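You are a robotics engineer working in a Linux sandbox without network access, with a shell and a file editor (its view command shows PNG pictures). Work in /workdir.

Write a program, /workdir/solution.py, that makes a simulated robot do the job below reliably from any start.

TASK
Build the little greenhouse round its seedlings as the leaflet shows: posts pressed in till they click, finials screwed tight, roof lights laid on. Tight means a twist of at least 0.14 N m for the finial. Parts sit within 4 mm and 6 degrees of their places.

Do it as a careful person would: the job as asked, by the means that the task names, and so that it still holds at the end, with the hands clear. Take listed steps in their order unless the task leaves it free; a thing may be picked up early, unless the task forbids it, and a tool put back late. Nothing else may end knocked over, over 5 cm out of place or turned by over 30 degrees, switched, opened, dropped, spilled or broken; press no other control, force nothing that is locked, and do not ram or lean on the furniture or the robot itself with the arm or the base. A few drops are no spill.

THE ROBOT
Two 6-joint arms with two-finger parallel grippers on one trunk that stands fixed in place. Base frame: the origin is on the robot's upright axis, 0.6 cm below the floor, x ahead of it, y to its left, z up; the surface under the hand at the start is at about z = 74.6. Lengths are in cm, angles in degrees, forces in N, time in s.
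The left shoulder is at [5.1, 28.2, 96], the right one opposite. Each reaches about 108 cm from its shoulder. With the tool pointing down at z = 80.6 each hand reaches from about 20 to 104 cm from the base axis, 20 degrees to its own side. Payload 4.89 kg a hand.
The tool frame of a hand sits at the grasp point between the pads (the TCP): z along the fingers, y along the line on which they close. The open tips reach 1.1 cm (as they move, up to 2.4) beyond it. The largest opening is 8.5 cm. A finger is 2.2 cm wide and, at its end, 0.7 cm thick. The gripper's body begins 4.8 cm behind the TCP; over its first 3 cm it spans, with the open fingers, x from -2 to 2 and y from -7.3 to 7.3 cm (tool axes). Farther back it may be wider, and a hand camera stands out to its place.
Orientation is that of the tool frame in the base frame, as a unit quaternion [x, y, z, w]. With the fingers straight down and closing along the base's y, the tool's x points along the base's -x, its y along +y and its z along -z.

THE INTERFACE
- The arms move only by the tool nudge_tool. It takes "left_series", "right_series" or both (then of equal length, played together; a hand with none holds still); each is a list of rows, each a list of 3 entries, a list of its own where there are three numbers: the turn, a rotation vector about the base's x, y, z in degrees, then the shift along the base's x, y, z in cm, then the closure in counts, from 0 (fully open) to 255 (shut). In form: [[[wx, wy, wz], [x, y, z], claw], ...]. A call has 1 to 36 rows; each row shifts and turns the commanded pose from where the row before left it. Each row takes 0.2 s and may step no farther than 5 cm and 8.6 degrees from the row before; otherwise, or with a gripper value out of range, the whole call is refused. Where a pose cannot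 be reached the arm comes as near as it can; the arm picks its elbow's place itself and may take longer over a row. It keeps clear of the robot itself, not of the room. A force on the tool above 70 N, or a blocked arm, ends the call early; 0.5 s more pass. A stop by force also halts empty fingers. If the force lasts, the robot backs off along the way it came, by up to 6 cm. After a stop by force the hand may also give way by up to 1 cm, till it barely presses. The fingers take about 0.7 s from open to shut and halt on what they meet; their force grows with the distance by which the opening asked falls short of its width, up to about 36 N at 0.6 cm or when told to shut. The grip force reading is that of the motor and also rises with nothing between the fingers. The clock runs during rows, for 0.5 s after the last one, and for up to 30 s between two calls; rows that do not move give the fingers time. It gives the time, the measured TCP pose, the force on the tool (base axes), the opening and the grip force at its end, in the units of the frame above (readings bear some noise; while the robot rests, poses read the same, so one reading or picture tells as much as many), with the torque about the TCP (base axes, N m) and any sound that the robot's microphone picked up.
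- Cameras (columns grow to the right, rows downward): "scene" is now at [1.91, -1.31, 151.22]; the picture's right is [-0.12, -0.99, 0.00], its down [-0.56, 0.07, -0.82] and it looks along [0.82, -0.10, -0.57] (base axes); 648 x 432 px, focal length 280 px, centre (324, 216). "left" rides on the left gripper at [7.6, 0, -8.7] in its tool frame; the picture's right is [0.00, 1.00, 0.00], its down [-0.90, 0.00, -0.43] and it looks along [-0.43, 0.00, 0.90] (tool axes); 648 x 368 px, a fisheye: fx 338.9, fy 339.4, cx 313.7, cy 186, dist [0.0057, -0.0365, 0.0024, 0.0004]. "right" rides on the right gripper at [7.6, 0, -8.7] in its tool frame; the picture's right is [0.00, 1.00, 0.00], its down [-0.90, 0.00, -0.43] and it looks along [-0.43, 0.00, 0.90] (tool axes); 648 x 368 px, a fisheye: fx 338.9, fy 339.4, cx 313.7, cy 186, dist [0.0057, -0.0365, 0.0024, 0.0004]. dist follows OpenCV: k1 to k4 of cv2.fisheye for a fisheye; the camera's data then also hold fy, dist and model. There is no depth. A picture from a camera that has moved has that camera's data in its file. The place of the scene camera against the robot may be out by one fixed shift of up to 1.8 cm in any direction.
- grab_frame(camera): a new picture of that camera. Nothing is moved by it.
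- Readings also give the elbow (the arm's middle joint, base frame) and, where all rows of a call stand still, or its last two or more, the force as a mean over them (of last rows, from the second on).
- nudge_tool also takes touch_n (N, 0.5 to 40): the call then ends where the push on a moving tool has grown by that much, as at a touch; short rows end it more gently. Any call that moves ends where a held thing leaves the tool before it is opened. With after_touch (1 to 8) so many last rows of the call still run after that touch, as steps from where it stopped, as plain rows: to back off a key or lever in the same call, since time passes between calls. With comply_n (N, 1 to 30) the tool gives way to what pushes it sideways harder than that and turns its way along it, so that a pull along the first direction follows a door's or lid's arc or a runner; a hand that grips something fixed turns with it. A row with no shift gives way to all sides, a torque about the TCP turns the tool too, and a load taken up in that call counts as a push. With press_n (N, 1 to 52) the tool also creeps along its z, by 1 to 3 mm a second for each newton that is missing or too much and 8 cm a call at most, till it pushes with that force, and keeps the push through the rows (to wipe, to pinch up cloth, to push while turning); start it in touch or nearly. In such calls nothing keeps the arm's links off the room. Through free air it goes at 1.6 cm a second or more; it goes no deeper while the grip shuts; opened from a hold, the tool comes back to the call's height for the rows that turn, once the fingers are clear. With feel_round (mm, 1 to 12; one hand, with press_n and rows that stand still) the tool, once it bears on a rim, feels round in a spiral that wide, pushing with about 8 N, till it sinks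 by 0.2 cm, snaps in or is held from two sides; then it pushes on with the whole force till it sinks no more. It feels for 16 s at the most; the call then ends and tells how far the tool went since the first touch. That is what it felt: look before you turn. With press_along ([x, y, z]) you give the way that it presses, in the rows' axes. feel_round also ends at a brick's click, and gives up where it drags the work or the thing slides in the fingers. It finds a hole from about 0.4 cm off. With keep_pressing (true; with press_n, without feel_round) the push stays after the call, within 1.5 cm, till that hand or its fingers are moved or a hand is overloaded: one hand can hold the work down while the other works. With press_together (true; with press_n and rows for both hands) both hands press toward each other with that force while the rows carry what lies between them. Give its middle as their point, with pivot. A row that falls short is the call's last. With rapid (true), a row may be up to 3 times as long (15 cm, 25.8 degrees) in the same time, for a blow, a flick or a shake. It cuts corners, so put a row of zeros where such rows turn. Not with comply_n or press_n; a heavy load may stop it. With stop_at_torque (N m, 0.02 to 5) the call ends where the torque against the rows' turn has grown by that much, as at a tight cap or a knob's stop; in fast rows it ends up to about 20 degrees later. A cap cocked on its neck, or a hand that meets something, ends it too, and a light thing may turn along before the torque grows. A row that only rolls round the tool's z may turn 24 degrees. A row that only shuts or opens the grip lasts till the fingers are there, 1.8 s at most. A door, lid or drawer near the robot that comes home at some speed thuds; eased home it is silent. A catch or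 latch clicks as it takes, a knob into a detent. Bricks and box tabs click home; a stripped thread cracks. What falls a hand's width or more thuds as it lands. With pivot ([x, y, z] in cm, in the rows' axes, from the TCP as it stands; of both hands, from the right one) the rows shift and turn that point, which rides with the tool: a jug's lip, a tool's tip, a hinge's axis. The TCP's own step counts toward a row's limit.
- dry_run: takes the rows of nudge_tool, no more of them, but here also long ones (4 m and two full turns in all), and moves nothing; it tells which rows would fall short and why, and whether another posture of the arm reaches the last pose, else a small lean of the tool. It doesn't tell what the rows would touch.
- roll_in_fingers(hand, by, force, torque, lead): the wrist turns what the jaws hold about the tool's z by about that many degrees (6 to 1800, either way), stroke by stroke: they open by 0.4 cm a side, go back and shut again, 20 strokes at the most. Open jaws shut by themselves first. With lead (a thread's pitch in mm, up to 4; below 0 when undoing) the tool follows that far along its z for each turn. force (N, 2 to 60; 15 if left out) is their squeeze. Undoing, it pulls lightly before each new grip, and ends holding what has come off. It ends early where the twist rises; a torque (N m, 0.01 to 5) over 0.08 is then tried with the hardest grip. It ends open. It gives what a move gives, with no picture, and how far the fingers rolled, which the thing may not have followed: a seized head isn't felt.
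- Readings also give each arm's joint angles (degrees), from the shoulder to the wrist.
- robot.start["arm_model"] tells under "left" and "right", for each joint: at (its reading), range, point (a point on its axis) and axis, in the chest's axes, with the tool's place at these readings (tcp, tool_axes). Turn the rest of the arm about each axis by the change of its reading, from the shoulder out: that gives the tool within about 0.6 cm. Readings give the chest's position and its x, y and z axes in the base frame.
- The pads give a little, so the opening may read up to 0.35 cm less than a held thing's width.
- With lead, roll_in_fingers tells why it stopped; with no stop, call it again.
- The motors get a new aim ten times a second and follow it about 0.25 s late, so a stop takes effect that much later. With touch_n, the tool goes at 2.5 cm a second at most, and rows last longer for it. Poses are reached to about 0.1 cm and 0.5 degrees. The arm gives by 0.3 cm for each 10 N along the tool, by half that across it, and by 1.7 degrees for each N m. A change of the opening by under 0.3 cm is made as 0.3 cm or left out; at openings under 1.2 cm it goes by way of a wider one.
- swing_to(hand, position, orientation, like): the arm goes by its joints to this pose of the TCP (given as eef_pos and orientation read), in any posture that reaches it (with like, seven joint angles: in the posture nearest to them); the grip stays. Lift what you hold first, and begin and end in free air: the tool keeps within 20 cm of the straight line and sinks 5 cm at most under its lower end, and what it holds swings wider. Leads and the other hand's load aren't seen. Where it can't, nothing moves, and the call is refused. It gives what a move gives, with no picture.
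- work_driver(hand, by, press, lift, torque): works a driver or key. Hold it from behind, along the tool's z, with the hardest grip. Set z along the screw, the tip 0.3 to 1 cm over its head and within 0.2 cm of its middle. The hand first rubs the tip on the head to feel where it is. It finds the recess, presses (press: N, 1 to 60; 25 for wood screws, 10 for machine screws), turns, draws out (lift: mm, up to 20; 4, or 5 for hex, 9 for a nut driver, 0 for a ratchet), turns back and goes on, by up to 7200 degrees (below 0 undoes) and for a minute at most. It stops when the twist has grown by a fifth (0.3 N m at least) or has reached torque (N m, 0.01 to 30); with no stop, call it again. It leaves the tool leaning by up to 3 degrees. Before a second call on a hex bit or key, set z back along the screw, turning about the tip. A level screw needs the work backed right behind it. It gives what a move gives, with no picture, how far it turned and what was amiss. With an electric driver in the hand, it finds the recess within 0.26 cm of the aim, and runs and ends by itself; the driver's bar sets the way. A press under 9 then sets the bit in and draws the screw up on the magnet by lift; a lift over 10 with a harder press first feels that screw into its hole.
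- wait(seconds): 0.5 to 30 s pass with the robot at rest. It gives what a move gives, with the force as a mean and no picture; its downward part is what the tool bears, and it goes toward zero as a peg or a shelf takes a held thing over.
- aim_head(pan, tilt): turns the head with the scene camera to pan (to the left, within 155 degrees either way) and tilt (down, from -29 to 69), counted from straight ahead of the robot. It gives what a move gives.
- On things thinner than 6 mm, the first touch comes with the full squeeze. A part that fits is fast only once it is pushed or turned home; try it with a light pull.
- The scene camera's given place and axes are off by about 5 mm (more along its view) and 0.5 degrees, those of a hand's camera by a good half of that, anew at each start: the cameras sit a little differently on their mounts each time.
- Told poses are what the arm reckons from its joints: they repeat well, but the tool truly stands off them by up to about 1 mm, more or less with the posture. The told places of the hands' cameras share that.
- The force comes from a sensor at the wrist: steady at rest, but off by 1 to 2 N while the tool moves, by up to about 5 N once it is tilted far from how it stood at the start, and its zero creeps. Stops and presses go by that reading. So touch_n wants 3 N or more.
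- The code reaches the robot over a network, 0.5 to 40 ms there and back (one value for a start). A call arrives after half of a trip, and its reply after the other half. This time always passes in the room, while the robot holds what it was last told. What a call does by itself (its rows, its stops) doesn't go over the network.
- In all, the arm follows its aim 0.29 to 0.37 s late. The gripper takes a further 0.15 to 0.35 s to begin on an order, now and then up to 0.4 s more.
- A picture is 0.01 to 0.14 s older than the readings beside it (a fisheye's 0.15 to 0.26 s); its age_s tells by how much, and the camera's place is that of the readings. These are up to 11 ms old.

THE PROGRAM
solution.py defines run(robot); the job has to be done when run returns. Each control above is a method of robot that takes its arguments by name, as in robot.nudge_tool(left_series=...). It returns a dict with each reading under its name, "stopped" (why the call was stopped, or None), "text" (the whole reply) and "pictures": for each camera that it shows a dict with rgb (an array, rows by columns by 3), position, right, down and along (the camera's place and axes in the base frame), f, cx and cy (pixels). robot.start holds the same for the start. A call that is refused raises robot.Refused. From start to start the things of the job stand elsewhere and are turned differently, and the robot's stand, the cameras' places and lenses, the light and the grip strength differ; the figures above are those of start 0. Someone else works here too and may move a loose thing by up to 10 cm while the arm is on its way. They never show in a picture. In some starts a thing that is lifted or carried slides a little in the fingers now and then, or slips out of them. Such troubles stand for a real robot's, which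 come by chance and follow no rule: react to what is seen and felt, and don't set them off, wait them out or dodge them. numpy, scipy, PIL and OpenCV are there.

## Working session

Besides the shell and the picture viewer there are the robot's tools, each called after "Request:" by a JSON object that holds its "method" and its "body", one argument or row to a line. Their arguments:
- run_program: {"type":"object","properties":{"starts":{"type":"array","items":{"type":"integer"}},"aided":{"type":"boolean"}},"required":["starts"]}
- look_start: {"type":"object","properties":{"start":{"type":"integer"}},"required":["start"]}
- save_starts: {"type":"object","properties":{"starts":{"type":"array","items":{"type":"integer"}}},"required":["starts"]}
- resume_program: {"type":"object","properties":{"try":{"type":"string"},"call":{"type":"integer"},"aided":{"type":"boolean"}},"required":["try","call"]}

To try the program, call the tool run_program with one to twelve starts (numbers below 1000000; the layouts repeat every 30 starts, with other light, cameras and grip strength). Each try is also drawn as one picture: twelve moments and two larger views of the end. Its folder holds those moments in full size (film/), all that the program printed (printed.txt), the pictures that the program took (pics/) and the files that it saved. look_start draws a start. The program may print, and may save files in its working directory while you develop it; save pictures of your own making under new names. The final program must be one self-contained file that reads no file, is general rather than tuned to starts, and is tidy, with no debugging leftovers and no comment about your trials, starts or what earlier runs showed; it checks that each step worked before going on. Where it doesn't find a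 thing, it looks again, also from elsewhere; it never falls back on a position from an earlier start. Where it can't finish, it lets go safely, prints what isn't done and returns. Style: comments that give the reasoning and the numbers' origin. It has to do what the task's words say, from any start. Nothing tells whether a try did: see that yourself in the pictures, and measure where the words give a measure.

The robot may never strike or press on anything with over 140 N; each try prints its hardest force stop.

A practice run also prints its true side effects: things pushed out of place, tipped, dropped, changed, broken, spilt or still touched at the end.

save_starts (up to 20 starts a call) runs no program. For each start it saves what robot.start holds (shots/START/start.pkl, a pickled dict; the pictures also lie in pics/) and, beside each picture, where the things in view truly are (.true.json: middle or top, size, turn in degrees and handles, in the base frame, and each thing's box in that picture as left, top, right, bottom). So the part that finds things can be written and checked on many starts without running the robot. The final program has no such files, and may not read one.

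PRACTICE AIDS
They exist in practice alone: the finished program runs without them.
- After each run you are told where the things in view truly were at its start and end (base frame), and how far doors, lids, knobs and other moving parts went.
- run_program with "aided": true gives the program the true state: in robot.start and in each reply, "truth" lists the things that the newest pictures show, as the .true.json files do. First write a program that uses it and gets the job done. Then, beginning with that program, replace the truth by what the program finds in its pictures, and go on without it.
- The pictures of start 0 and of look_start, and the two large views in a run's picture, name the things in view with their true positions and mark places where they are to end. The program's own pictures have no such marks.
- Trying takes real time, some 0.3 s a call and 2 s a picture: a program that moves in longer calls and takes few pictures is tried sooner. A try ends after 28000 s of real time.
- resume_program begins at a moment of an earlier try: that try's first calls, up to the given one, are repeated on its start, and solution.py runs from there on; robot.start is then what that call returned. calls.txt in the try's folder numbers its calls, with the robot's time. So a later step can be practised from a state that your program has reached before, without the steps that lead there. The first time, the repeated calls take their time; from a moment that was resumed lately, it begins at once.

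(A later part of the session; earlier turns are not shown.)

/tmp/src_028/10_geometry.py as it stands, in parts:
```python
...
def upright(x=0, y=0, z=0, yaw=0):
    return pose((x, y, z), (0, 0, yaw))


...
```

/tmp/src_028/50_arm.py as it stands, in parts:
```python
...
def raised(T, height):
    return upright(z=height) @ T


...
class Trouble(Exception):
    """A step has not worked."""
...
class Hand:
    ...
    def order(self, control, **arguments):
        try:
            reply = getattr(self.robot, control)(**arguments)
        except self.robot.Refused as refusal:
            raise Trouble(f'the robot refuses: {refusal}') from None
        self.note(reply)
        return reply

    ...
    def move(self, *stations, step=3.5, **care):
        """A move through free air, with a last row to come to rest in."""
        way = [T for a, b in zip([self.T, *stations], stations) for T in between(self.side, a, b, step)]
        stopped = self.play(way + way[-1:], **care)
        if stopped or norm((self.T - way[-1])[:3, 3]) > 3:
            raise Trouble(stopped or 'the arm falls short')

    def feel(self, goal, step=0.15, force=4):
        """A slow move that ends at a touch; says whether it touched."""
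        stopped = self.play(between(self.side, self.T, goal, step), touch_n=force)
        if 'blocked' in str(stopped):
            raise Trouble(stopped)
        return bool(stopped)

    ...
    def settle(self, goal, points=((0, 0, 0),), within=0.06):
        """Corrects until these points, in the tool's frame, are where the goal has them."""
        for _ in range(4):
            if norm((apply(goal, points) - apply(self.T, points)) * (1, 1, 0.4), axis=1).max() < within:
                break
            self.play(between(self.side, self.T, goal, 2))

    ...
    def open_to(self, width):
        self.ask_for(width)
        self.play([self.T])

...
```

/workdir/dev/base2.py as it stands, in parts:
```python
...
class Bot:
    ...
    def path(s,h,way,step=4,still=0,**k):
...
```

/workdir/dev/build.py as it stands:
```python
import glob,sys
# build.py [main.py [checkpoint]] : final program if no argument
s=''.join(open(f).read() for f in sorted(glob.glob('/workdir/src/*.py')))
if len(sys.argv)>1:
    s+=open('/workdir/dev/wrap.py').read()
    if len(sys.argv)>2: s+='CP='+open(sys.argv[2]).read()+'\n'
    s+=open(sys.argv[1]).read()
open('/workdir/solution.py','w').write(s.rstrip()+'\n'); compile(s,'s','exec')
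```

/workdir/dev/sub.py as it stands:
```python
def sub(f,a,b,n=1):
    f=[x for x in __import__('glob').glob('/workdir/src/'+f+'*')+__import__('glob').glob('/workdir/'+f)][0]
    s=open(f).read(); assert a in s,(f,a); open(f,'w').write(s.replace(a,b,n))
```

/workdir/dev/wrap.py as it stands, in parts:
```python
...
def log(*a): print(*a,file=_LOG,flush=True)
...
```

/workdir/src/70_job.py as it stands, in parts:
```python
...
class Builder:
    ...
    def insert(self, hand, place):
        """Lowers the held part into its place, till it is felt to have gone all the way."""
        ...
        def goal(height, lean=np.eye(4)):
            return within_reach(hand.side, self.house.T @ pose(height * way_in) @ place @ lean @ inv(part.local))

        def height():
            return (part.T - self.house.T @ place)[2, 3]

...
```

```bash
cd /workdir && cat dev/drop.sh dev/e6.py dev/e4.py dev/sub.py; python - <<'EOF'
import sys; sys.path.insert(0,'dev')
from sub import sub
sub('60',"< corner[0] + 0.35     # by the upper corner","< corner[0] + 0.7      # by the upper corner")
sub('70',"(0, 0.04, 0, 0.15, 0, 0.15), ()","(0, 0.04, 0, 0.15, 0, 0), ()")
sub('70',"""                    if not hand.feel(goal(entry - 0.8)) or height() < entry - 0.3:
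""","""                    if not hand.feel(goal(entry - 0.8)) or not hand.feel(goal(entry - 1.4)):
""")
sub('70',"range(0 if pane and height() > entry - 0.3 else 3)","range(0 if pane and height() > entry - 1.4 else 3)")
sub('70',"""            if height() < rest + 0.3 * (not gauged):
                return
            if part.kind == 'finial':   # if its thread has caught after all, it would lift the roof off
                back = hand.T @ upright(yaw=-60)
                hand.move(back, raised(back, 1), step=0.5)
""","""            # A finial has the benefit of the doubt: if its thread has caught, lifting it would take the roof off.
            if height() < rest + 0.3 * (not gauged or part.kind == 'finial'):
                return
""")
EOF
```

```text
#!/bin/bash
# drop.sh "python settings"
(cat /workdir/dev/e6.py; echo "$1") > /tmp/e6.py; python /workdir/dev/build.py /tmp/e6.py
# drop test: parts are let fall on purpose, then have to be found and fitted
_run=run; _print=print
def print(*a,**k):
    if 'file' not in k: log('!!',*a)
    else: _print(*a,**k)
_R=None; _ARM=[None]; _done={}
_pers=Builder.persist
def _p(self,step,*a):
    checkpoint(self,step.__name__)
    try: return _pers(self,step,*a)
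    except GivenUp:
        if not a or not isinstance(a[0],str) or a[0] not in SKIP: raise
        h=self.hands[self.busy]
        if h.load: raise
        bad=[t for t in self.stock(a[0]) if t in _done]; bad=([t for t in bad if t is self.lost] or [t for t in bad if t.toppled] or bad)[:1]
        log('!! SKIPPED',a[0],len(bad)); self.lost=None
        for t in bad: t.kind='junk '+t.kind
Builder.persist=_p
_pick=Builder.pick_up
def _pk2(self,part,carry):
    hand=_pick(self,part,carry)
    if part not in _done and _R.random()<DROPS.get(part.kind,0):
        _done[part]=1; _ARM[0]=hand
        if _R.random()<LOW: _drop(hand,[raised(hand.T,-.5)]*3,1)
    return hand
Builder.pick_up=_pk2
def _drop(hand,way,k):
    _ARM[0]=None; way=way[:k+2]; c=int(255*(1-(hand.width+1.2)/8.5))
    rows=[[turn_of(b@inv(a)).tolist(),(b-a)[:3,3].tolist(),255 if i<k else c] for i,(a,b) in enumerate(zip([hand.T,*way],way))]
    hand.order('nudge_tool',**{hand.name+'_series':rows}); log('!! DROPPED',hand.load.kind,'from',hand.load.T[:3,3])
    hand.order('nudge_tool',**{hand.name+'_series':[[[0,0,0],[0,0,2],c]]*2+[[[0,0,0],[0,0,0],255]]})
    raise Trouble('slipped out')
_mv=Hand.move
def _mv2(self,*st,step=3.5,**k):
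    if _ARM[0] is self:
        way=[T for a,b in zip([self.T,*st],st) for T in between(self.side,a,b,step)]
        _drop(self,way+way[-1:]*8,int(_R.integers(2,8)))
    return _mv(self,*st,step=step,**k)
Hand.move=_mv2
_fa=Builder.find_again
def _fa2(self,thing):
    try: _fa(self,thing)
    finally:
        N={'pot':'potted','post':'corner','beam':'ridge','plinth':'greenh'}.get(thing.kind,thing.kind)
        tr=[t for t in self.hands['left'].robot.truth or [] if t['name'].startswith(N)]
        t=min(tr,key=lambda t:norm(thing.middle-t['centre']),default=None)
        log('!! FOUND',thing.kind,thing.middle-(0,0,self.scene.level),'tilt %.0f'%np.degrees(np.arccos(thing.T[2,2]*.999999)),*(('err',thing.middle-t['centre'],'true',t['tilt']) if t else ()))
Builder.find_again=_fa2
def run(robot):
    global _R
    _R=np.random.default_rng(int(1e4*abs(np.sum(robot.start['left_eef_pos'])))+SEED)
    _run(Spy(robot))
_bi=Builder.__init__
def _b(self,robot):
    _bi(self,robot); self.to_do={k:v for k,v in self.to_do.items() if k in SKIP or not ONLY}
Builder.__init__=_b
_run=run; _print=print
def print(*a,**k):
    if 'file' not in k: log('!!',*a)
    else: _print(*a,**k)
_pers=Builder.persist
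def _p(self,step,*a):
    checkpoint(self,step.__name__); return _pers(self,step,*a)
Builder.persist=_p
def run(robot):
    _run(Spy(robot))
def sub(f,a,b,n=1):
    f=[x for x in __import__('glob').glob('/workdir/src/'+f+'*')+__import__('glob').glob('/workdir/'+f)][0]
    s=open(f).read(); assert a in s,(f,a); open(f,'w').write(s.replace(a,b,n))
```

```bash
cd /workdir && (cat dev/e4.py; cat <<'EOF'
_bi=Builder.__init__
def _b(self,robot):
    _bi(self,robot); self.to_do={k:v for k,v in self.to_do.items() if k in ('post','gable','beam','finial')}
Builder.__init__=_b
_ord=Hand.order; _tested=[]
def _o(self,control,**k):
    if control=='roll_in_fingers' and not _tested:
        _tested.append(1); r=dict(_ord(self,control,**dict(k,by=300))); r['stopped']='torque asked for'; log('!! JAM TEST'); return r
    return _ord(self,control,**k)
Hand.order=_o
EOF
) > dev/e8.py; python dev/build.py dev/e8.py
```

```text
(no output)
```

Request:
{"method": "run_program", "body": {
  "starts": [270,271],
  "aided": true
}}

```text
start 270: the program ran to its end; ended at 492 s after 257 calls; force stops 0; side effects: none; picture: runs/029_start270/film.png
truly, at the start (base frame, cm): greenhouse plinth middle [82.2, -7.6, 74.4], turned -176.0 degrees; potted seedling middle [64.5, -14.6, 76.3], turned -169.0 degrees; potted seedling middle [71.3, -30.1, 76.3], turned 173.0 degrees; potted seedling middle [69.9, -44.1, 76.3], turned 88.0 degrees; potted seedling middle [62.9, -32.9, 76.3], turned -105.0 degrees; potted seedling middle [62.9, -41.1, 76.3], turned -147.0 degrees; long pane middle [97.9, 24.9, 78.8], turned -90.0 degrees; short pane middle [88.9, 25.0, 78.8], turned -90.0 degrees; long pane middle [93.4, 24.9, 78.8], turned -90.0 degrees; short pane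 middle [84.4, 25.0, 78.8], turned -90.0 degrees; gable middle [92.0, 44.0, 76.5], turned -122.0 degrees; roof light middle [80.8, -30.9, 74.6], turned 86.0 degrees; gable middle [64.6, 28.0, 76.5], turned 150.0 degrees; roof light middle [98.3, -32.9, 74.6], turned 177.0 degrees; ridge beam middle [66.1, 5.2, 73.7], turned -97.0 degrees; corner post middle [73.7, 30.5, 79.8], turned -85.0 degrees
truly, at the end (base frame, cm): greenhouse plinth middle [80.2, -1.9, 74.4], turned -86.0 degrees; potted seedling middle [64.5, -14.6, 76.3], turned -169.0 degrees; potted seedling middle [71.3, -30.1, 76.3], turned 173.0 degrees; potted seedling middle [69.9, -44.1, 76.3], turned 88.0 degrees; potted seedling middle [62.9, -32.9, 76.3], turned -105.0 degrees; potted seedling middle [62.9, -41.1, 76.3], turned -147.0 degrees; long pane middle [97.9, 24.9, 78.8], turned -90.0 degrees; short pane middle [88.9, 25.0, 78.8], turned -90.0 degrees; long pane middle [93.4, 24.9, 78.8], turned -90.0 degrees; short pane middle [84.4, 25.0, 78.8], turned -90.0 degrees; gable middle [87.3, 2.1, 76.5], turned -157.0 degrees; roof light middle [80.8, -30.9, 74.6], turned 86.0 degrees; gable middle [68.5, -23.9, 76.5], turned -114.0 degrees; roof light middle [98.3, -32.9, 74.6], turned 177.0 degrees; ridge beam middle [67.1, -33.4, 76.4], turned -98.0 degrees; corner post middle [73.2, 7.4, 80.4], turned -86.0 degrees

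start 271: the program ran to its end; ended at 865 s after 289 calls; force stops 0; side effects: none; picture: runs/029_start271/film.png
truly, at the start (base frame, cm): greenhouse plinth middle [81.3, 4.5, 74.3], turned 79.0 degrees; potted seedling middle [74.7, -31.5, 76.2], turned 81.0 degrees; potted seedling middle [107.3, -26.4, 76.2], turned 137.0 degrees; potted seedling middle [66.3, -29.9, 76.2], turned -126.0 degrees; potted seedling middle [69.4, -21.8, 76.2], turned -159.0 degrees; potted seedling middle [78.9, -40.1, 76.2], turned 88.0 degrees; long pane middle [97.6, 33.7, 78.6], turned -84.0 degrees; short pane middle [88.6, 32.7, 78.6], turned -84.0 degrees; long pane middle [93.1, 33.2, 78.6], turned -84.0 degrees; short pane middle [84.2, 32.2, 78.6], turned -84.0 degrees; gable middle [89.1, 46.1, 76.4], turned -82.0 degrees; roof light middle [85.8, -27.7, 74.5], turned -88.0 degrees; gable middle [61.9, 9.2, 76.4], turned 10.0 degrees; roof light middle [94.5, -24.2, 74.5], turned -90.0 degrees; ridge beam middle [66.9, 0.2, 73.6], turned -88.0 degrees; corner post middle [74.1, 36.9, 79.7], turned -90.0 degrees
truly, at the end (base frame, cm): greenhouse plinth middle [79.3, 6.4, 74.3], turned 93.0 degrees; potted seedling middle [74.7, -31.5, 76.2], turned 81.0 degrees; potted seedling middle [107.3, -26.4, 76.2], turned 137.0 degrees; potted seedling middle [66.3, -29.9, 76.2], turned -126.0 degrees; potted seedling middle [69.4, -21.8, 76.2], turned -159.0 degrees; potted seedling middle [78.9, -40.1, 76.2], turned 88.0 degrees; long pane middle [97.6, 33.7, 78.6], turned -84.0 degrees; short pane middle [88.6, 32.7, 78.6], turned -84.0 degrees; long pane middle [93.1, 33.2, 78.6], turned -84.0 degrees; short pane middle [84.2, 32.2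, 78.6], turned -84.0 degrees; gable middle [78.7, 16.1, 88.8], turned -87.0 degrees; roof light middle [85.8, -27.7, 74.5], turned -88.0 degrees; gable middle [79.9, -3.4, 88.8], turned 94.0 degrees; roof light middle [94.5, -24.2, 74.5], turned -90.0 degrees; ridge beam middle [79.3, 6.4, 90.7], turned -86.0 degrees; corner post middle [73.6, -3.8, 80.3], turned -177.0 degrees
```

```bash
cd /workdir && for s in 270 271; do grep -a -B1 -A12 "JAM TEST" runs/029_start$s/log.txt | cut -c1-330; echo; done
```

```text
235 roll_ r 0   {'by': 300, 'force': 20, 'torque': 0.2, 'lead': 1} t 438.9 p [80.94, -11.61, 94.42] F [-0.6, -0.3, -1.5] T [0.03, -0.06, 0.01] w 3.26 fingers rolled: 300.0 strokes: 3
!! JAM TEST
236 roll_ r 0   {'by': -900, 'force': 30, 'lead': -1} t 448.0 p [80.82, -11.67, 94.93] F [0.1, -0.5, -2.2] T [0.04, 0.03, 0.0] w 2.15 fingers rolled: -190.0 strokes: 2 stopped: it has come off its thread and is still held
237 nudge r 1 [0. 0. 0.] 255  t 448.9 p [80.82, -11.67, 94.92] F [0.4, 0.2, -2.0] T [-0.06, 0.07, 0.0] w 2.15
!! the finial does not screw tight; trying again
238 wait r 0   {'seconds': 0.5} t 449.9 p [80.82, -11.67, 94.92] F [0.1, -0.4, -2.1] T [0.03, 0.03, 0.0] w 2.15
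>> put_down  [ 68.58 -23.7   73.22]|135 
239 nudge r 35 [-12.17 -12.13 -16.17] 255 {'touch_n': 15} t 467.9 p [68.63, -23.88, 82.0] F [-0.4, 0.1, 0.3] T [0.01, -0.13, 0.01] w 2.15 stopped in row 34 (right hand): TOUCH
!! stopped in row 34 (right hand): the force on the tool changed by as much as was asked; the commanded pose now lies on the row's line, as far along as the tool got; trying again
240 wait r 0   {'seconds': 0.5} t 468.9 p [68.62, -23.88, 82.0] F [-0.4, -0.2, -0.5] T [0.02, -0.13, 0.02] w 2.15
>> put_down  [ 68.58 -23.7   73.22]|135 
241 nudge r 4 [ 0.03  0.08 -3.25] 255 {'touch_n': 15} t 470.2 p [68.64, -23.86, 81.95] F [-0.4, 0.0, -0.1] T [0.01, -0.12, 0.01] w 2.15 stopped in row 2 (right hand): TOUCH
!! stopped in row 2 (right hand): the force on the tool changed by as much as was asked; the commanded pose now lies on the row's line, as far along as the tool got; trying again
242 wait r 0   {'seconds': 0.5} t 471.3 p [68.64, -23.86, 81.96] F [-0.7, -0.2, -0.4] T [0.01, -0.12, 0.0] w 2.15

233 roll_ r 0   {'by': 300, 'force': 20, 'torque': 0.2, 'lead': 1} t 424.5 p [79.98, -3.19, 94.39] F [-0.5, 0.1, 0.5] T [-0.03, -0.08, -0.02] w 3.24 fingers rolled: 300.0 strokes: 3
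!! JAM TEST
234 roll_ r 0   {'by': -900, 'force': 30, 'lead': -1} t 448.4 p [80.0, -3.23, 94.99] F [-0.6, 0.5, 0.2] T [-0.07, -0.09, -0.01] w 2.12 fingers rolled: -380.0 strokes: 3 stopped: it has come off its thread and is still held
235 nudge r 1 [0. 0. 0.] 255  t 449.3 p [80.0, -3.23, 94.98] F [-0.6, 0.1, 0.0] T [-0.02, -0.09, -0.02] w 2.12
!! the finial does not screw tight; trying again
236 wait r 0   {'seconds': 0.5} t 450.3 p [80.0, -3.23, 94.98] F [-0.3, 0.1, 0.0] T [-0.02, -0.05, -0.02] w 2.12
>> put_down  [62.97 24.   73.06]|-135 
237 nudge r 26 [-16.89  27.35 -16.36] 255 {'touch_n': 15} t 474.7 p [63.1, 24.08, 78.62] F [-0.6, -0.4, 0.2] T [0.05, -0.08, 0.0] w 2.12
238 nudge r 1 [ 0.01  0.04 -0.5 ] 255  t 475.5 p [63.2, 24.09, 78.18] F [-0.7, 0.1, 0.6] T [0.0, -0.09, -0.01] w 2.12
239 nudge r 5 [-0.09  0.03 -2.06] 255 {'touch_n': 4} t 477.1 p [63.05, 24.15, 76.08] F [-0.6, 0.0, 0.8] T [-0.01, -0.08, 0.01] w 2.12
240 nudge r 7 [ 0.06 -0.03 -0.96] 255 {'touch_n': 4} t 478.9 p [63.11, 24.16, 75.75] F [-0.1, -0.4, 0.9] T [0.06, -0.04, -0.02] w 2.12 stopped in row 6 (right hand): TOUCH
>> let_go  
241 nudge r 1 [0. 0. 0.] 161  t 480.1 p [63.11, 24.16, 75.75] F [-0.2, -0.5, 0.5] T [0.05, -0.03, -0.02] w 3.15
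242 nudge r 4 [0.  0.  4.5] 161  t 481.5 p [63.11, 24.15, 80.28] F [-0.6, -0.2, 0.2] T [0.02, -0.09, 0.0] w 3.15
```

```bash
cd /workdir && python - <<'EOF'
import sys; sys.path.insert(0,'dev')
from sub import sub
sub('70',"""        if not (tight and turns > 5):
            for _ in range(4):
                if hand.order('roll_in_fingers', hand=hand.name, by=-900, force=30, lead=-1)['stopped']:
                    break
            hand.open_to(0)
        hand.load = part
        if not (tight and turns > 5):
            raise Trouble('the finial does not screw tight')
""","""        done = tight and turns > 5
        if not done:
            # It is undone by count, since a pull to test whether it is off would lift the loose gable with it.
            for _ in range(2):
                hand.order('roll_in_fingers', hand=hand.name, by=-180 * (min(turns, 6) + 0.5), force=30)
            hand.settle(start, within=0.08)
            hand.open_to(0)
        hand.load = part
        if not done:
            raise Trouble('the finial does not screw tight')
""")
EOF
python dev/build.py dev/e8.py
```

```text
(no output)
```

Request:
{"method": "run_program", "body": {
  "starts": [270,274],
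  "aided": true
}}

```text
start 270: the program ran to its end; ended at 949 s after 328 calls; force stops 0; side effects: none; picture: runs/030_start270/film.png
truly, at the start (base frame, cm): greenhouse plinth middle [82.2, -7.6, 74.4], turned -176.0 degrees; potted seedling middle [64.5, -14.6, 76.3], turned -169.0 degrees; potted seedling middle [71.3, -30.1, 76.3], turned 173.0 degrees; potted seedling middle [69.9, -44.1, 76.3], turned 88.0 degrees; potted seedling middle [62.9, -32.9, 76.3], turned -105.0 degrees; potted seedling middle [62.9, -41.1, 76.3], turned -147.0 degrees; long pane middle [97.9, 24.9, 78.8], turned -90.0 degrees; short pane middle [88.9, 25.0, 78.8], turned -90.0 degrees; long pane middle [93.4, 24.9, 78.8], turned -90.0 degrees; short pane middle [84.4, 25.0, 78.8], turned -90.0 degrees; gable middle [92.0, 44.0, 76.5], turned -122.0 degrees; roof light middle [80.8, -30.9, 74.6], turned 86.0 degrees; gable middle [64.6, 28.0, 76.5], turned 150.0 degrees; roof light middle [98.3, -32.9, 74.6], turned 177.0 degrees; ridge beam middle [66.1, 5.2, 73.7], turned -97.0 degrees; corner post middle [73.7, 30.5, 79.8], turned -85.0 degrees
truly, at the end (base frame, cm): greenhouse plinth middle [74.2, -7.7, 74.4], turned -161.0 degrees; potted seedling middle [66.7, 6.7, 76.3], turned -156.0 degrees; potted seedling middle [71.3, -30.1, 76.3], turned 173.0 degrees; potted seedling middle [69.9, -44.1, 76.3], turned 88.0 degrees; potted seedling middle [62.9, -32.9, 76.3], turned -105.0 degrees; potted seedling middle [62.9, -41.1, 76.3], turned -147.0 degrees; long pane middle [97.9, 24.9, 78.8], turned -90.0 degrees; short pane middle [88.9, 25.0, 78.8], turned -90.0 degrees; long pane middle [93.4, 24.9, 78.8], turned -90.0 degrees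; short pane middle [84.4, 25.0, 78.8], turned -90.0 degrees; gable middle [83.5, -4.5, 88.9], turned -161.0 degrees; roof light middle [80.8, -30.9, 74.6], turned 86.0 degrees; gable middle [65.0, -10.8, 88.9], turned 19.0 degrees; roof light middle [98.3, -32.9, 74.6], turned 177.0 degrees; ridge beam middle [74.2, -7.7, 90.9], turned 19.0 degrees; corner post middle [62.9, -4.9, 80.4], turned -161.0 degrees

start 274: the program ran to its end; ended at 933 s after 325 calls; force stops 0; side effects: none; picture: runs/030_start274/film.png
truly, at the start (base frame, cm): greenhouse plinth middle [86.2, -0.2, 76.2], turned -40.0 degrees; potted seedling middle [70.4, -45.4, 78.1], turned -116.0 degrees; potted seedling middle [76.0, -37.1, 78.1], turned 102.0 degrees; potted seedling middle [79.0, -22.8, 78.1], turned -102.0 degrees; potted seedling middle [67.5, -36.6, 78.1], turned -14.0 degrees; potted seedling middle [70.1, -22.0, 78.1], turned 114.0 degrees; long pane middle [97.1, 26.4, 80.5], turned -92.0 degrees; short pane middle [88.1, 26.7, 80.5], turned -92.0 degrees; long pane middle [92.6, 26.5, 80.5], turned -92.0 degrees; short pane middle [83.6, 26.9, 80.5], turned -92.0 degrees; gable middle [69.4, 42.6, 78.3], turned 86.0 degrees; roof light middle [88.3, -31.1, 76.4], turned -89.0 degrees; gable middle [65.8, 25.4, 78.3], turned -30.0 degrees; roof light middle [103.8, -27.2, 76.4], turned -90.0 degrees; ridge beam middle [68.1, -5.2, 75.5], turned -90.0 degrees; corner post middle [77.1, 32.8, 81.6], turned -87.0 degrees
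truly, at the end (base frame, cm): greenhouse plinth middle [74.3, -0.9, 76.2], turned -69.0 degrees; potted seedling middle [70.4, -45.4, 78.1], turned -116.0 degrees; potted seedling middle [76.0, -37.1, 78.1], turned 102.0 degrees; potted seedling middle [79.0, -22.8, 78.1], turned -102.0 degrees; potted seedling middle [67.5, -36.6, 78.1], turned -14.0 degrees; potted seedling middle [70.1, -22.0, 78.1], turned 114.0 degrees; long pane middle [97.1, 26.4, 80.5], turned -92.0 degrees; short pane middle [88.1, 26.7, 80.5], turned -92.0 degrees; long pane middle [92.6, 26.5, 80.5], turned -92.0 degrees; short pane middle [83.6, 26.9, 80.5], turned -92.0 degrees; gable middle [70.8, 8.3, 90.7], turned 111.0 degrees; roof light middle [88.3, -31.1, 76.4], turned -89.0 degrees; gable middle [77.9, -10.0, 90.7], turned -69.0 degrees; roof light middle [103.8, -27.2, 76.4], turned -90.0 degrees; ridge beam middle [74.3, -0.9, 92.6], turned -69.0 degrees; corner post middle [64.9, 6.0, 82.2], turned -69.0 degrees
```

```bash
cd /workdir && for s in 270 274; do grep -a -B1 -A12 "JAM TEST" runs/030_start$s/log.txt | cut -c1-230; echo; done; python dev/sum.py 030 | head -2
```

```text
268 roll_ r 0   {'by': 300, 'force': 20, 'torque': 0.2, 'lead': 1} t 492.8 p [83.55, -4.55, 94.47] F [-0.1, -0.3, -0.1] T [0.02, -0.01, -0.01] w 3.26 fingers rolled: 300.0 strokes: 3
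!! JAM TEST
269 roll_ r 0   {'by': -240.00000000000003, 'force': 30} t 502.6 p [83.49, -4.54, 94.44] F [-0.1, -0.3, -0.6] T [0.03, 0.0, 0.0] w 3.26 fingers rolled: -240.0 strokes: 2
270 roll_ r 0   {'by': -240.00000000000003, 'force': 30} t 529.7 p [83.5, -4.57, 94.45] F [-0.3, -0.8, -0.8] T [0.09, -0.03, -0.01] w 3.26 fingers rolled: -240.0 strokes: 3
271 nudge r 1 [0.08 0.04 0.09] 157  t 530.6 p [83.61, -4.48, 94.57] F [0.0, -0.2, -1.0] T [0.01, 0.01, 0.0] w 3.26
272 nudge r 1 [0. 0. 0.] 255  t 531.8 p [83.61, -4.48, 94.57] F [-0.3, -0.3, -0.9] T [0.02, -0.04, 0.0] w 2.11
!! the finial does not screw tight; trying again
273 wait r 0   {'seconds': 0.5} t 532.9 p [83.61, -4.48, 94.57] F [-0.1, -0.4, -0.9] T [0.03, -0.01, 0.0] w 2.11
>> put_down  [ 61.2  -25.02  73.19]|-107 
274 nudge r 18 [-22.39 -20.53 -15.83] 255 {'touch_n': 15} t 556.8 p [61.21, -24.99, 78.77] F [-0.3, -0.5, -0.5] T [0.05, -0.03, -0.01] w 2.11
275 nudge r 1 [ 0.01 -0.02 -0.53] 255  t 557.7 p [61.22, -25.01, 78.21] F [-0.1, -0.9, -0.2] T [0.12, -0.01, 0.0] w 2.11
276 nudge r 4 [-0.   -0.   -1.97] 255 {'touch_n': 4} t 559.1 p [61.21, -25.06, 76.26] F [0.0, -0.6, -1.2] T [0.07, 0.01, -0.01] w 2.11
277 nudge r 7 [ 0.01  0.05 -1.02] 255 {'touch_n': 4} t 560.8 p [61.18, -24.95, 75.8] F [-0.5, -0.7, -0.4] T [0.08, -0.09, -0.01] w 2.11 stopped in row 5 (right hand): TOUCH
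>> let_go  

264 roll_ r 0   {'by': 300, 'force': 20, 'torque': 0.2, 'lead': 1} t 482.1 p [77.88, -10.16, 96.23] F [0.3, -0.4, 0.1] T [0.06, 0.06, 0.0] w 3.26 fingers rolled: 300.0 strokes: 3
!! JAM TEST
265 roll_ r 0   {'by': -240.00000000000003, 'force': 30} t 500.8 p [77.84, -10.12, 96.28] F [-0.6, 0.1, 0.5] T [-0.02, -0.07, 0.0] w 3.26 fingers rolled: -240.0 strokes: 3
266 roll_ r 0   {'by': -240.00000000000003, 'force': 30} t 519.2 p [77.79, -10.08, 96.34] F [0.0, -0.5, 0.2] T [0.08, 0.0, -0.01] w 3.29 fingers rolled: -240.0 strokes: 3
267 nudge r 1 [0. 0. 0.] 255  t 520.5 p [77.79, -10.08, 96.34] F [-0.1, -0.4, 0.1] T [0.08, 0.0, 0.0] w 2.11
!! the finial does not screw tight; trying again
268 wait r 0   {'seconds': 0.5} t 521.5 p [77.79, -10.08, 96.34] F [-0.1, -0.2, 0.1] T [0.04, 0.01, 0.0] w 2.11
>> put_down  [ 64.04 -15.4   75.03]|153 
269 nudge r 26 [-13.64  -5.35 -15.8 ] 255 {'touch_n': 15} t 539.1 p [64.21, -15.3, 80.5] F [-0.2, -0.6, 0.1] T [0.09, -0.02, 0.01] w 2.11
270 nudge r 1 [-0.06 -0.13 -0.46] 255  t 539.8 p [64.09, -15.43, 80.05] F [0.3, -0.6, -0.1] T [0.09, 0.05, 0.0] w 2.11
271 nudge r 5 [ 0.06 -0.   -2.01] 255 {'touch_n': 4} t 541.4 p [64.14, -15.44, 78.1] F [-0.4, -0.9, 0.2] T [0.13, -0.06, 0.01] w 2.11
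272 nudge r 8 [ 0.01  0.01 -1.06] 255 {'touch_n': 4} t 543.2 p [64.18, -15.42, 77.6] F [0.0, -0.6, 0.7] T [0.08, 0.07, 0.01] w 2.11 stopped in row 6 (right hand): TOUCH
>> let_go  
273 nudge r 1 [0. 0. 0.] 162  t 544.4 p [64.18, -15.42, 77.6] F [0.4, 0.0, 0.9] T [0.01, 0.05, 0.02] w 3.15

270 268:JAM TEST | 272:finial does not screw tight | 2158T | 2161T | 327:BUILT
274 264:JAM TEST | 267:finial does not screw tight | 2181T | 2162T | 324:BUILT
```

```bash
cd /workdir && cp -r src /tmp/src_030; cat dev/build.py; cat src/00_head.py src/10_geometry.py src/20_shapes.py
```

```text
import glob,sys
# build.py [main.py [checkpoint]] : final program if no argument
s=''.join(open(f).read() for f in sorted(glob.glob('/workdir/src/*.py')))
if len(sys.argv)>1:
    s+=open('/workdir/dev/wrap.py').read()
    if len(sys.argv)>2: s+='CP='+open(sys.argv[2]).read()+'\n'
    s+=open(sys.argv[1]).read()
open('/workdir/solution.py','w').write(s.rstrip()+'\n'); compile(s,'s','exec')
"""Builds the little greenhouse round its seedlings.

Lengths are in cm, angles in degrees; poses are 4x4 matrices.
"""
import contextlib
import copy
import itertools

import cv2
import numpy as np
from numpy.linalg import inv, norm
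from scipy import ndimage
from scipy.spatial import ConvexHull
from scipy.spatial.transform import Rotation


# ---------------------------------------------------------------- geometry

def pose(shift=(0, 0, 0), turn=(0, 0, 0)):
    """The pose with this origin and this rotation vector."""
    T = np.eye(4)
    T[:3, :3] = Rotation.from_rotvec(np.radians(turn)).as_matrix()
    T[:3, 3] = shift
    return T


def upright(x=0, y=0, z=0, yaw=0):
    return pose((x, y, z), (0, 0, yaw))


def apply(T, points):
    return np.asarray(points) @ T[:3, :3].T + T[:3, 3]


def turn_of(T):
    return np.degrees(Rotation.from_matrix(T[:3, :3]).as_rotvec())


def yaw_of(T):
    return np.degrees(np.arctan2(T[1, 0], T[0, 0]))


def unit(v):
    return v / (norm(v, axis=-1, keepdims=True) + 1e-12)


def dot(a, b):
    return (a * b).sum(-1)


def ramp(value, zero, one):
    return np.clip((value - zero) / (one - zero), 0, 1)


def box(paint, *spans):
    """A span is a pair of limits or half a width."""
    return paint, list(itertools.product(*[s if np.ndim(s) else (-s, s) for s in spans]))


def lathe(paint, profile, x=0, y=0, sides=16):
    """An upright round solid from (radius, height) pairs."""
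    angles = (np.arange(sides) + 0.5) * 2 * np.pi / sides
    grow = 2 / (1 + np.cos(np.pi / sides))      # the polygon straddles the circle
    return paint, [(x + grow * r * np.cos(a), y + grow * r * np.sin(a), z)
                   for r, z in profile for a in angles]


def slab(paint, outline, half):
    """An outline in x and z, drawn out along y."""
    return paint, [(x, y, z) for x, z in outline for y in (-half, half)]


class Shape:
    """A union of painted convex solids, with sample points along their edges."""

    def __init__(self, *solids, spacing=0.3):
        planes, edges, self.starts = [], [], []
        self.paints = np.array([PAINTS.index(paint) for paint, _ in solids])
        self.corners = np.vstack([points for _, points in solids]).astype(float)
        self.middle = (self.corners.min(0) + self.corners.max(0)) / 2
        self.radius = norm(self.corners - self.middle, axis=1).max()
        for paint, (_, points) in zip(self.paints, solids):
            hull = ConvexHull(points)
            self.starts.append(len(planes))
            planes += list(np.unique(hull.equations.round(6), axis=0))
            for i, j in ((i, j) for i, near in enumerate(hull.neighbors) for j in near if i < j):
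                one, other = hull.equations[[i, j], :3]
                if one @ other < 0.9999:
                    a, b = hull.points[np.intersect1d(hull.simplices[i], hull.simplices[j])]
                    count = round(np.interp(norm(b - a) / spacing, (1, 12, 72), (1, 12, 32)))
                    edges += [[*(a + (b - a) * (k + 1) / (count + 1)), *unit(b - a), *one, *other, paint]
                              for k in range(count)]
        self.planes = np.array(planes, np.float32)
        self.edges = np.array(edges)
        # A thinned-out set of edge points and corners, for keeping clear of other things.
        points = np.vstack([self.corners, self.edges[:, :3]])
        self.rim = points[np.unique(np.floor(points / 1.1), axis=0, return_index=True)[1]]

    def cast(self, origin, rays):
        """The distance to the first hit of each ray (inf for a miss), and the paint there."""
        slope = rays.astype(np.float32) @ self.planes[:, :3].T + np.float32(1e-12)
        depth = -(self.planes @ [*origin, 1]).astype(np.float32) / slope
        enter = np.maximum.reduceat(np.where(slope < 0, depth, -np.inf), self.starts, axis=1)
        leave = np.minimum.reduceat(np.where(slope > 0, depth, np.inf), self.starts, axis=1)
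        enter[(enter > leave) | (enter < 0)] = np.inf
        return enter.min(1), self.paints[enter.argmin(1)]

    def distance(self, points, down):
        """Roughly how far points lie outside; all that is below a solid counts as inside it."""
        # A pane counts as thick as a post, or it would pass between the points that stand for the hand.
        padding = max(0, 0.9 - self.corners[:, 1].max()) * abs(self.planes[:, 1])
        heights = points.astype(np.float32) @ self.planes[:, :3].T + self.planes[:, 3] - padding
        heights[:, self.planes[:, :3] @ down > 0.8] = -np.inf
        return np.maximum.reduceat(heights, self.starts, axis=1).min(1)


# ---------------------------------------------------------------- the kit
# All sizes and colours are measured from the hand cameras' pictures. A part's origin is the
# middle of the face it stands on, x its length, y its thickness.

# A colour is (log brightness, log red/green, log green/blue): shade changes only the first.
COLOURS = {
    'table': (4.73, 0.27, 0.35), 'wood': (5.0, 0.24, 0.34), 'red': (4.46, 0.37, 0.2), 'dark': (3.5, 0.3, 0.19),
    'green': (4.4, -0.26, 0.23), 'white': (5.39, 0.03, 0.03), 'glass': (4.8, 0.06, 0.12), 'clay': (4.4, 0.51, 0.32),
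    'soil': (3.87, 0.18, 0.15), 'brass': (5.0, 0.05, 0.65), 'steel': (5.0, 0.05, 0.08), 'black': (4.0, 0.05, 0.04),
    'hole': (3.3, -0.05, 0.1), 'skirting': (3.8, 0.4, 0.38), 'leaf': (4.6, -0.35, 0.7), 'paper': (5.0, 0.06, 0.1), 'other': (0, 0, 0)}
PAINTS = list(COLOURS)
BOTH = (-1, 1)
SOCKETS = [(9.8 * i, 6.3 * j) for i in BOTH for j in BOTH]
SEATS = [(0, 0)] + [(6 * i, 2.8 * j) for i in BOTH for j in BOTH]
DECK = 2.4                  # top of the plinth
EAVES = DECK + 10           # top of the posts
RIDGE = EAVES + 4.7         # top of the gables


def pane_shape(half):
    return Shape(box('glass', half - 0.005, 0.2, (0, 9.8)), box('white', half, 0.205, (9.79, 9.805)),
                 *[box('white', (i * (half - 0.01), i * half), 0.205, (0, 9.8)) for i in BOTH], spacing=0.15)


SHAPES = {
    'plinth': Shape(box('skirting', 11.8, 8.3, (0, 0.6)), box('skirting', 11.4, 7.9, (0, DECK - 0.005)),
                    box('red', 11.4, 7.9, (DECK - 0.005, DECK)),
                    *[box('dark', (x - 0.62, x + 0.62), (y - 0.62, y + 0.62), (DECK, DECK + 0.005))
                      for x, y in SOCKETS],
                    *[lathe('dark', [(1.8, DECK), (1.8, DECK + 0.005)], x, y) for x, y in SEATS]),
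    'pot': Shape(lathe('clay', [(1.5, 0), (2.0, 3.1)]), lathe('clay', [(2.12, 3.1), (2.12, 4)], sides=24),
                 lathe('soil', [(1.83, 4), (1.83, 4.005)], sides=24),
                 lathe('leaf', [(0.3, 4.6), (1.6, 5.3), (1.2, 6.1)], sides=8)),
    'post': Shape(box('green', 0.5, 0.5, (0, 10)), box('wood', 0.6, 0.6, (-1.2, 0)),
                  *[box('green', (0.27 * i, 0.9 * i), (0.27 * j, 0.9 * j), (0, 10)) for i in BOTH for j in BOTH],
                  lathe('wood', [(0.3, 10), (0.3, 10.8)], sides=10)),
    'long pane': pane_shape(9.25),
    'short pane': pane_shape(5.75),
    'gable': Shape(slab('green', [(i * x, z) for i in BOTH for x, z in ((7.5, 0), (7.5, 1.05), (1.2, 4.7))], 0.9),
                   *[slab('green', [(i * x, z) for x, z in
                                    ((7.4, 0), (7.5, 1.05), (7.85, 1.7), (8.6, 1.3), (8.6, 0))], 0.9) for i in BOTH],
                   lathe('steel', [(0.3, 4.7), (0.3, 6.6)], sides=10)),
    'beam': Shape(box('green', 11.2, 1.2, (0, 1)),
                  *[lathe('hole', [(0.38, 1), (0.38, 1.005)], 9.8 * i, sides=10) for i in BOTH]),
    'finial': Shape(lathe('brass', [(0.85, 0), (0.85, 0.3)]), lathe('brass', [(1.08, 0.3), (1.08, 1.3)], sides=40),
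                    lathe('hole', [(0.3, -0.005), (0.3, 0)]), lathe('brass', [(0.6, 1.3), (0.35, 1.65)], sides=8),
                    lathe('brass', [(0.35, 1.65), (0.52, 2.05), (0.07, 2.8)], sides=8)),
    'roof light': Shape(box('white', 10.7, 3.5, (0.6, 1.2)), box('white', 8.5, 2, (0, 0.6)),
                        *[box('glass', (0.82 * i, 8.12 * i), 2.6, (1.2, 1.205)) for i in BOTH],
                        lathe('wood', [(0.72, 1.2), (0.72, 2.8)], sides=12)),
    'post rack': Shape(box('table', 10, 2.2, (0, 1.7))),
    'pane rack': Shape(box('table', 6.5, 9, (0, 0.6)),
                       *[box('table', 6, (y - 1.1, y + 1.1), (0, 2.4)) for y in (-6.75, -2.25, 2.25, 6.75)]),
    # From the middle of its foot; only the lowest strip is looked for.
    'leaflet': Shape(slab('paper', [(0, 0), (1.6, 0), (1.6, 4)], 20.5),
                     slab('other', [(1.6, 0), (1.6, 4), (11, 30), (22, 0)], 21)),
    # Another kit lies on and beyond this mat, with brass parts of its own.
    'mat': Shape(box('green', 17.2, 13.6, (0, 0.3)), box('other', 15.5, 12, (0, 4))),
    # From the front right corner; a wall stands at that end.
    'table': Shape(box('table', (0, 68), (0, 180), (-3, 0)), box('other', (-40, 90), (-20, -2), (-50, 150)),
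                   box('other', (0, 68), (130, 180), (0, 6))),
}
RACKS = {'post rack': [('post', upright(x, 0, 1.7)) for x in (-7.5, -2.5, 2.5, 7.5)],
         'pane rack': [('short pane' if y < 0 else 'long pane', upright(0, y, 0.6)) for y in (-6.75, -2.25, 2.25, 6.75)]}
RACKED = ('post', 'long pane', 'short pane')


def tip_reach(width):
    """How far the finger tips stand beyond the TCP: they swing on links 5.7 cm long."""
    return np.sqrt(5.715 ** 2 - (width / 2 - 0.49) ** 2) - 3.255


def fingers_shape(width):
    """The pads exactly, for they show how the camera sits, and the links behind them roughly."""
    y, z, solids = width / 2, tip_reach(width), []
    for i in BOTH:
        solids += [box('black', 0.97, (i * (y - 0.02), i * (y + 0.79)), (z - 3.6, z - 0.07)),
                   box('other', 0.7, (i * (y + 0.7), i * (y + 1.5)), (z - 4, z - 0.6)),
                   ('other', [(x, i * b, c) for x in (-1.9, 1.9) for b, c in
                              ((y + 0.6, z - 3.7), (y + 3, z - 3.9), (6.5, -7), (0.6, -7))])]
    return Shape(*solids, spacing=0.2)


class Thing:
    """Something in the room. With a parent (a rack, the plinth, a hand) it moves along with that."""

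    def __init__(self, kind, T=None, parent=None, shape=None):
        self.kind, self.parent = kind, parent
        self.local = np.eye(4) if T is None else T
        self.shape = shape or SHAPES[kind]
        self.tried = []     # the arms and grasps that have been used on it

    @property
    def T(self):
        return self.parent.T @ self.local if self.parent else self.local

    @T.setter
    def T(self, T):
        self.local = inv(self.parent.T) @ T if self.parent else T

    @property
    def middle(self):
        return apply(self.T, self.shape.middle)

    @property
    def toppled(self):
        return self.T[2, 2] < 0.7

    def attach(self, parent):
        T = self.T
        self.parent = parent
        self.T = T


def cast(things, origin, rays):
    """The distance and paint of the first thing on each ray."""
    depth, paint = np.full(len(rays), np.inf), np.full(len(rays), PAINTS.index('other'))
    for thing in things:
        T, shape, toward = thing.T, thing.shape, thing.middle - origin
        near = np.flatnonzero(toward @ toward - (rays @ toward) ** 2 < shape.radius ** 2)
        if len(near):
            hit, hit_paint = shape.cast(apply(inv(T), origin), rays[near] @ T[:3, :3])
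            first = hit < depth[near]
            depth[near[first]], paint[near[first]] = hit[first], hit_paint[first]
    return depth, paint


def gaps(things, points, most=3.0):
    """How far each point is from the things, and from the space beneath them."""
    result = np.full(len(points), most)
    for thing in things:
        T, shape = thing.T, thing.shape
        near = np.flatnonzero(norm((points - thing.middle)[:, :2], axis=1) < shape.radius + most)
        if len(near):
            result[near] = np.minimum(result[near], shape.distance(apply(inv(T), points[near]), -T[2, :3]))
    return result


def family(thing, things):
    return [thing] + [t for t in things if t.parent is thing]
```

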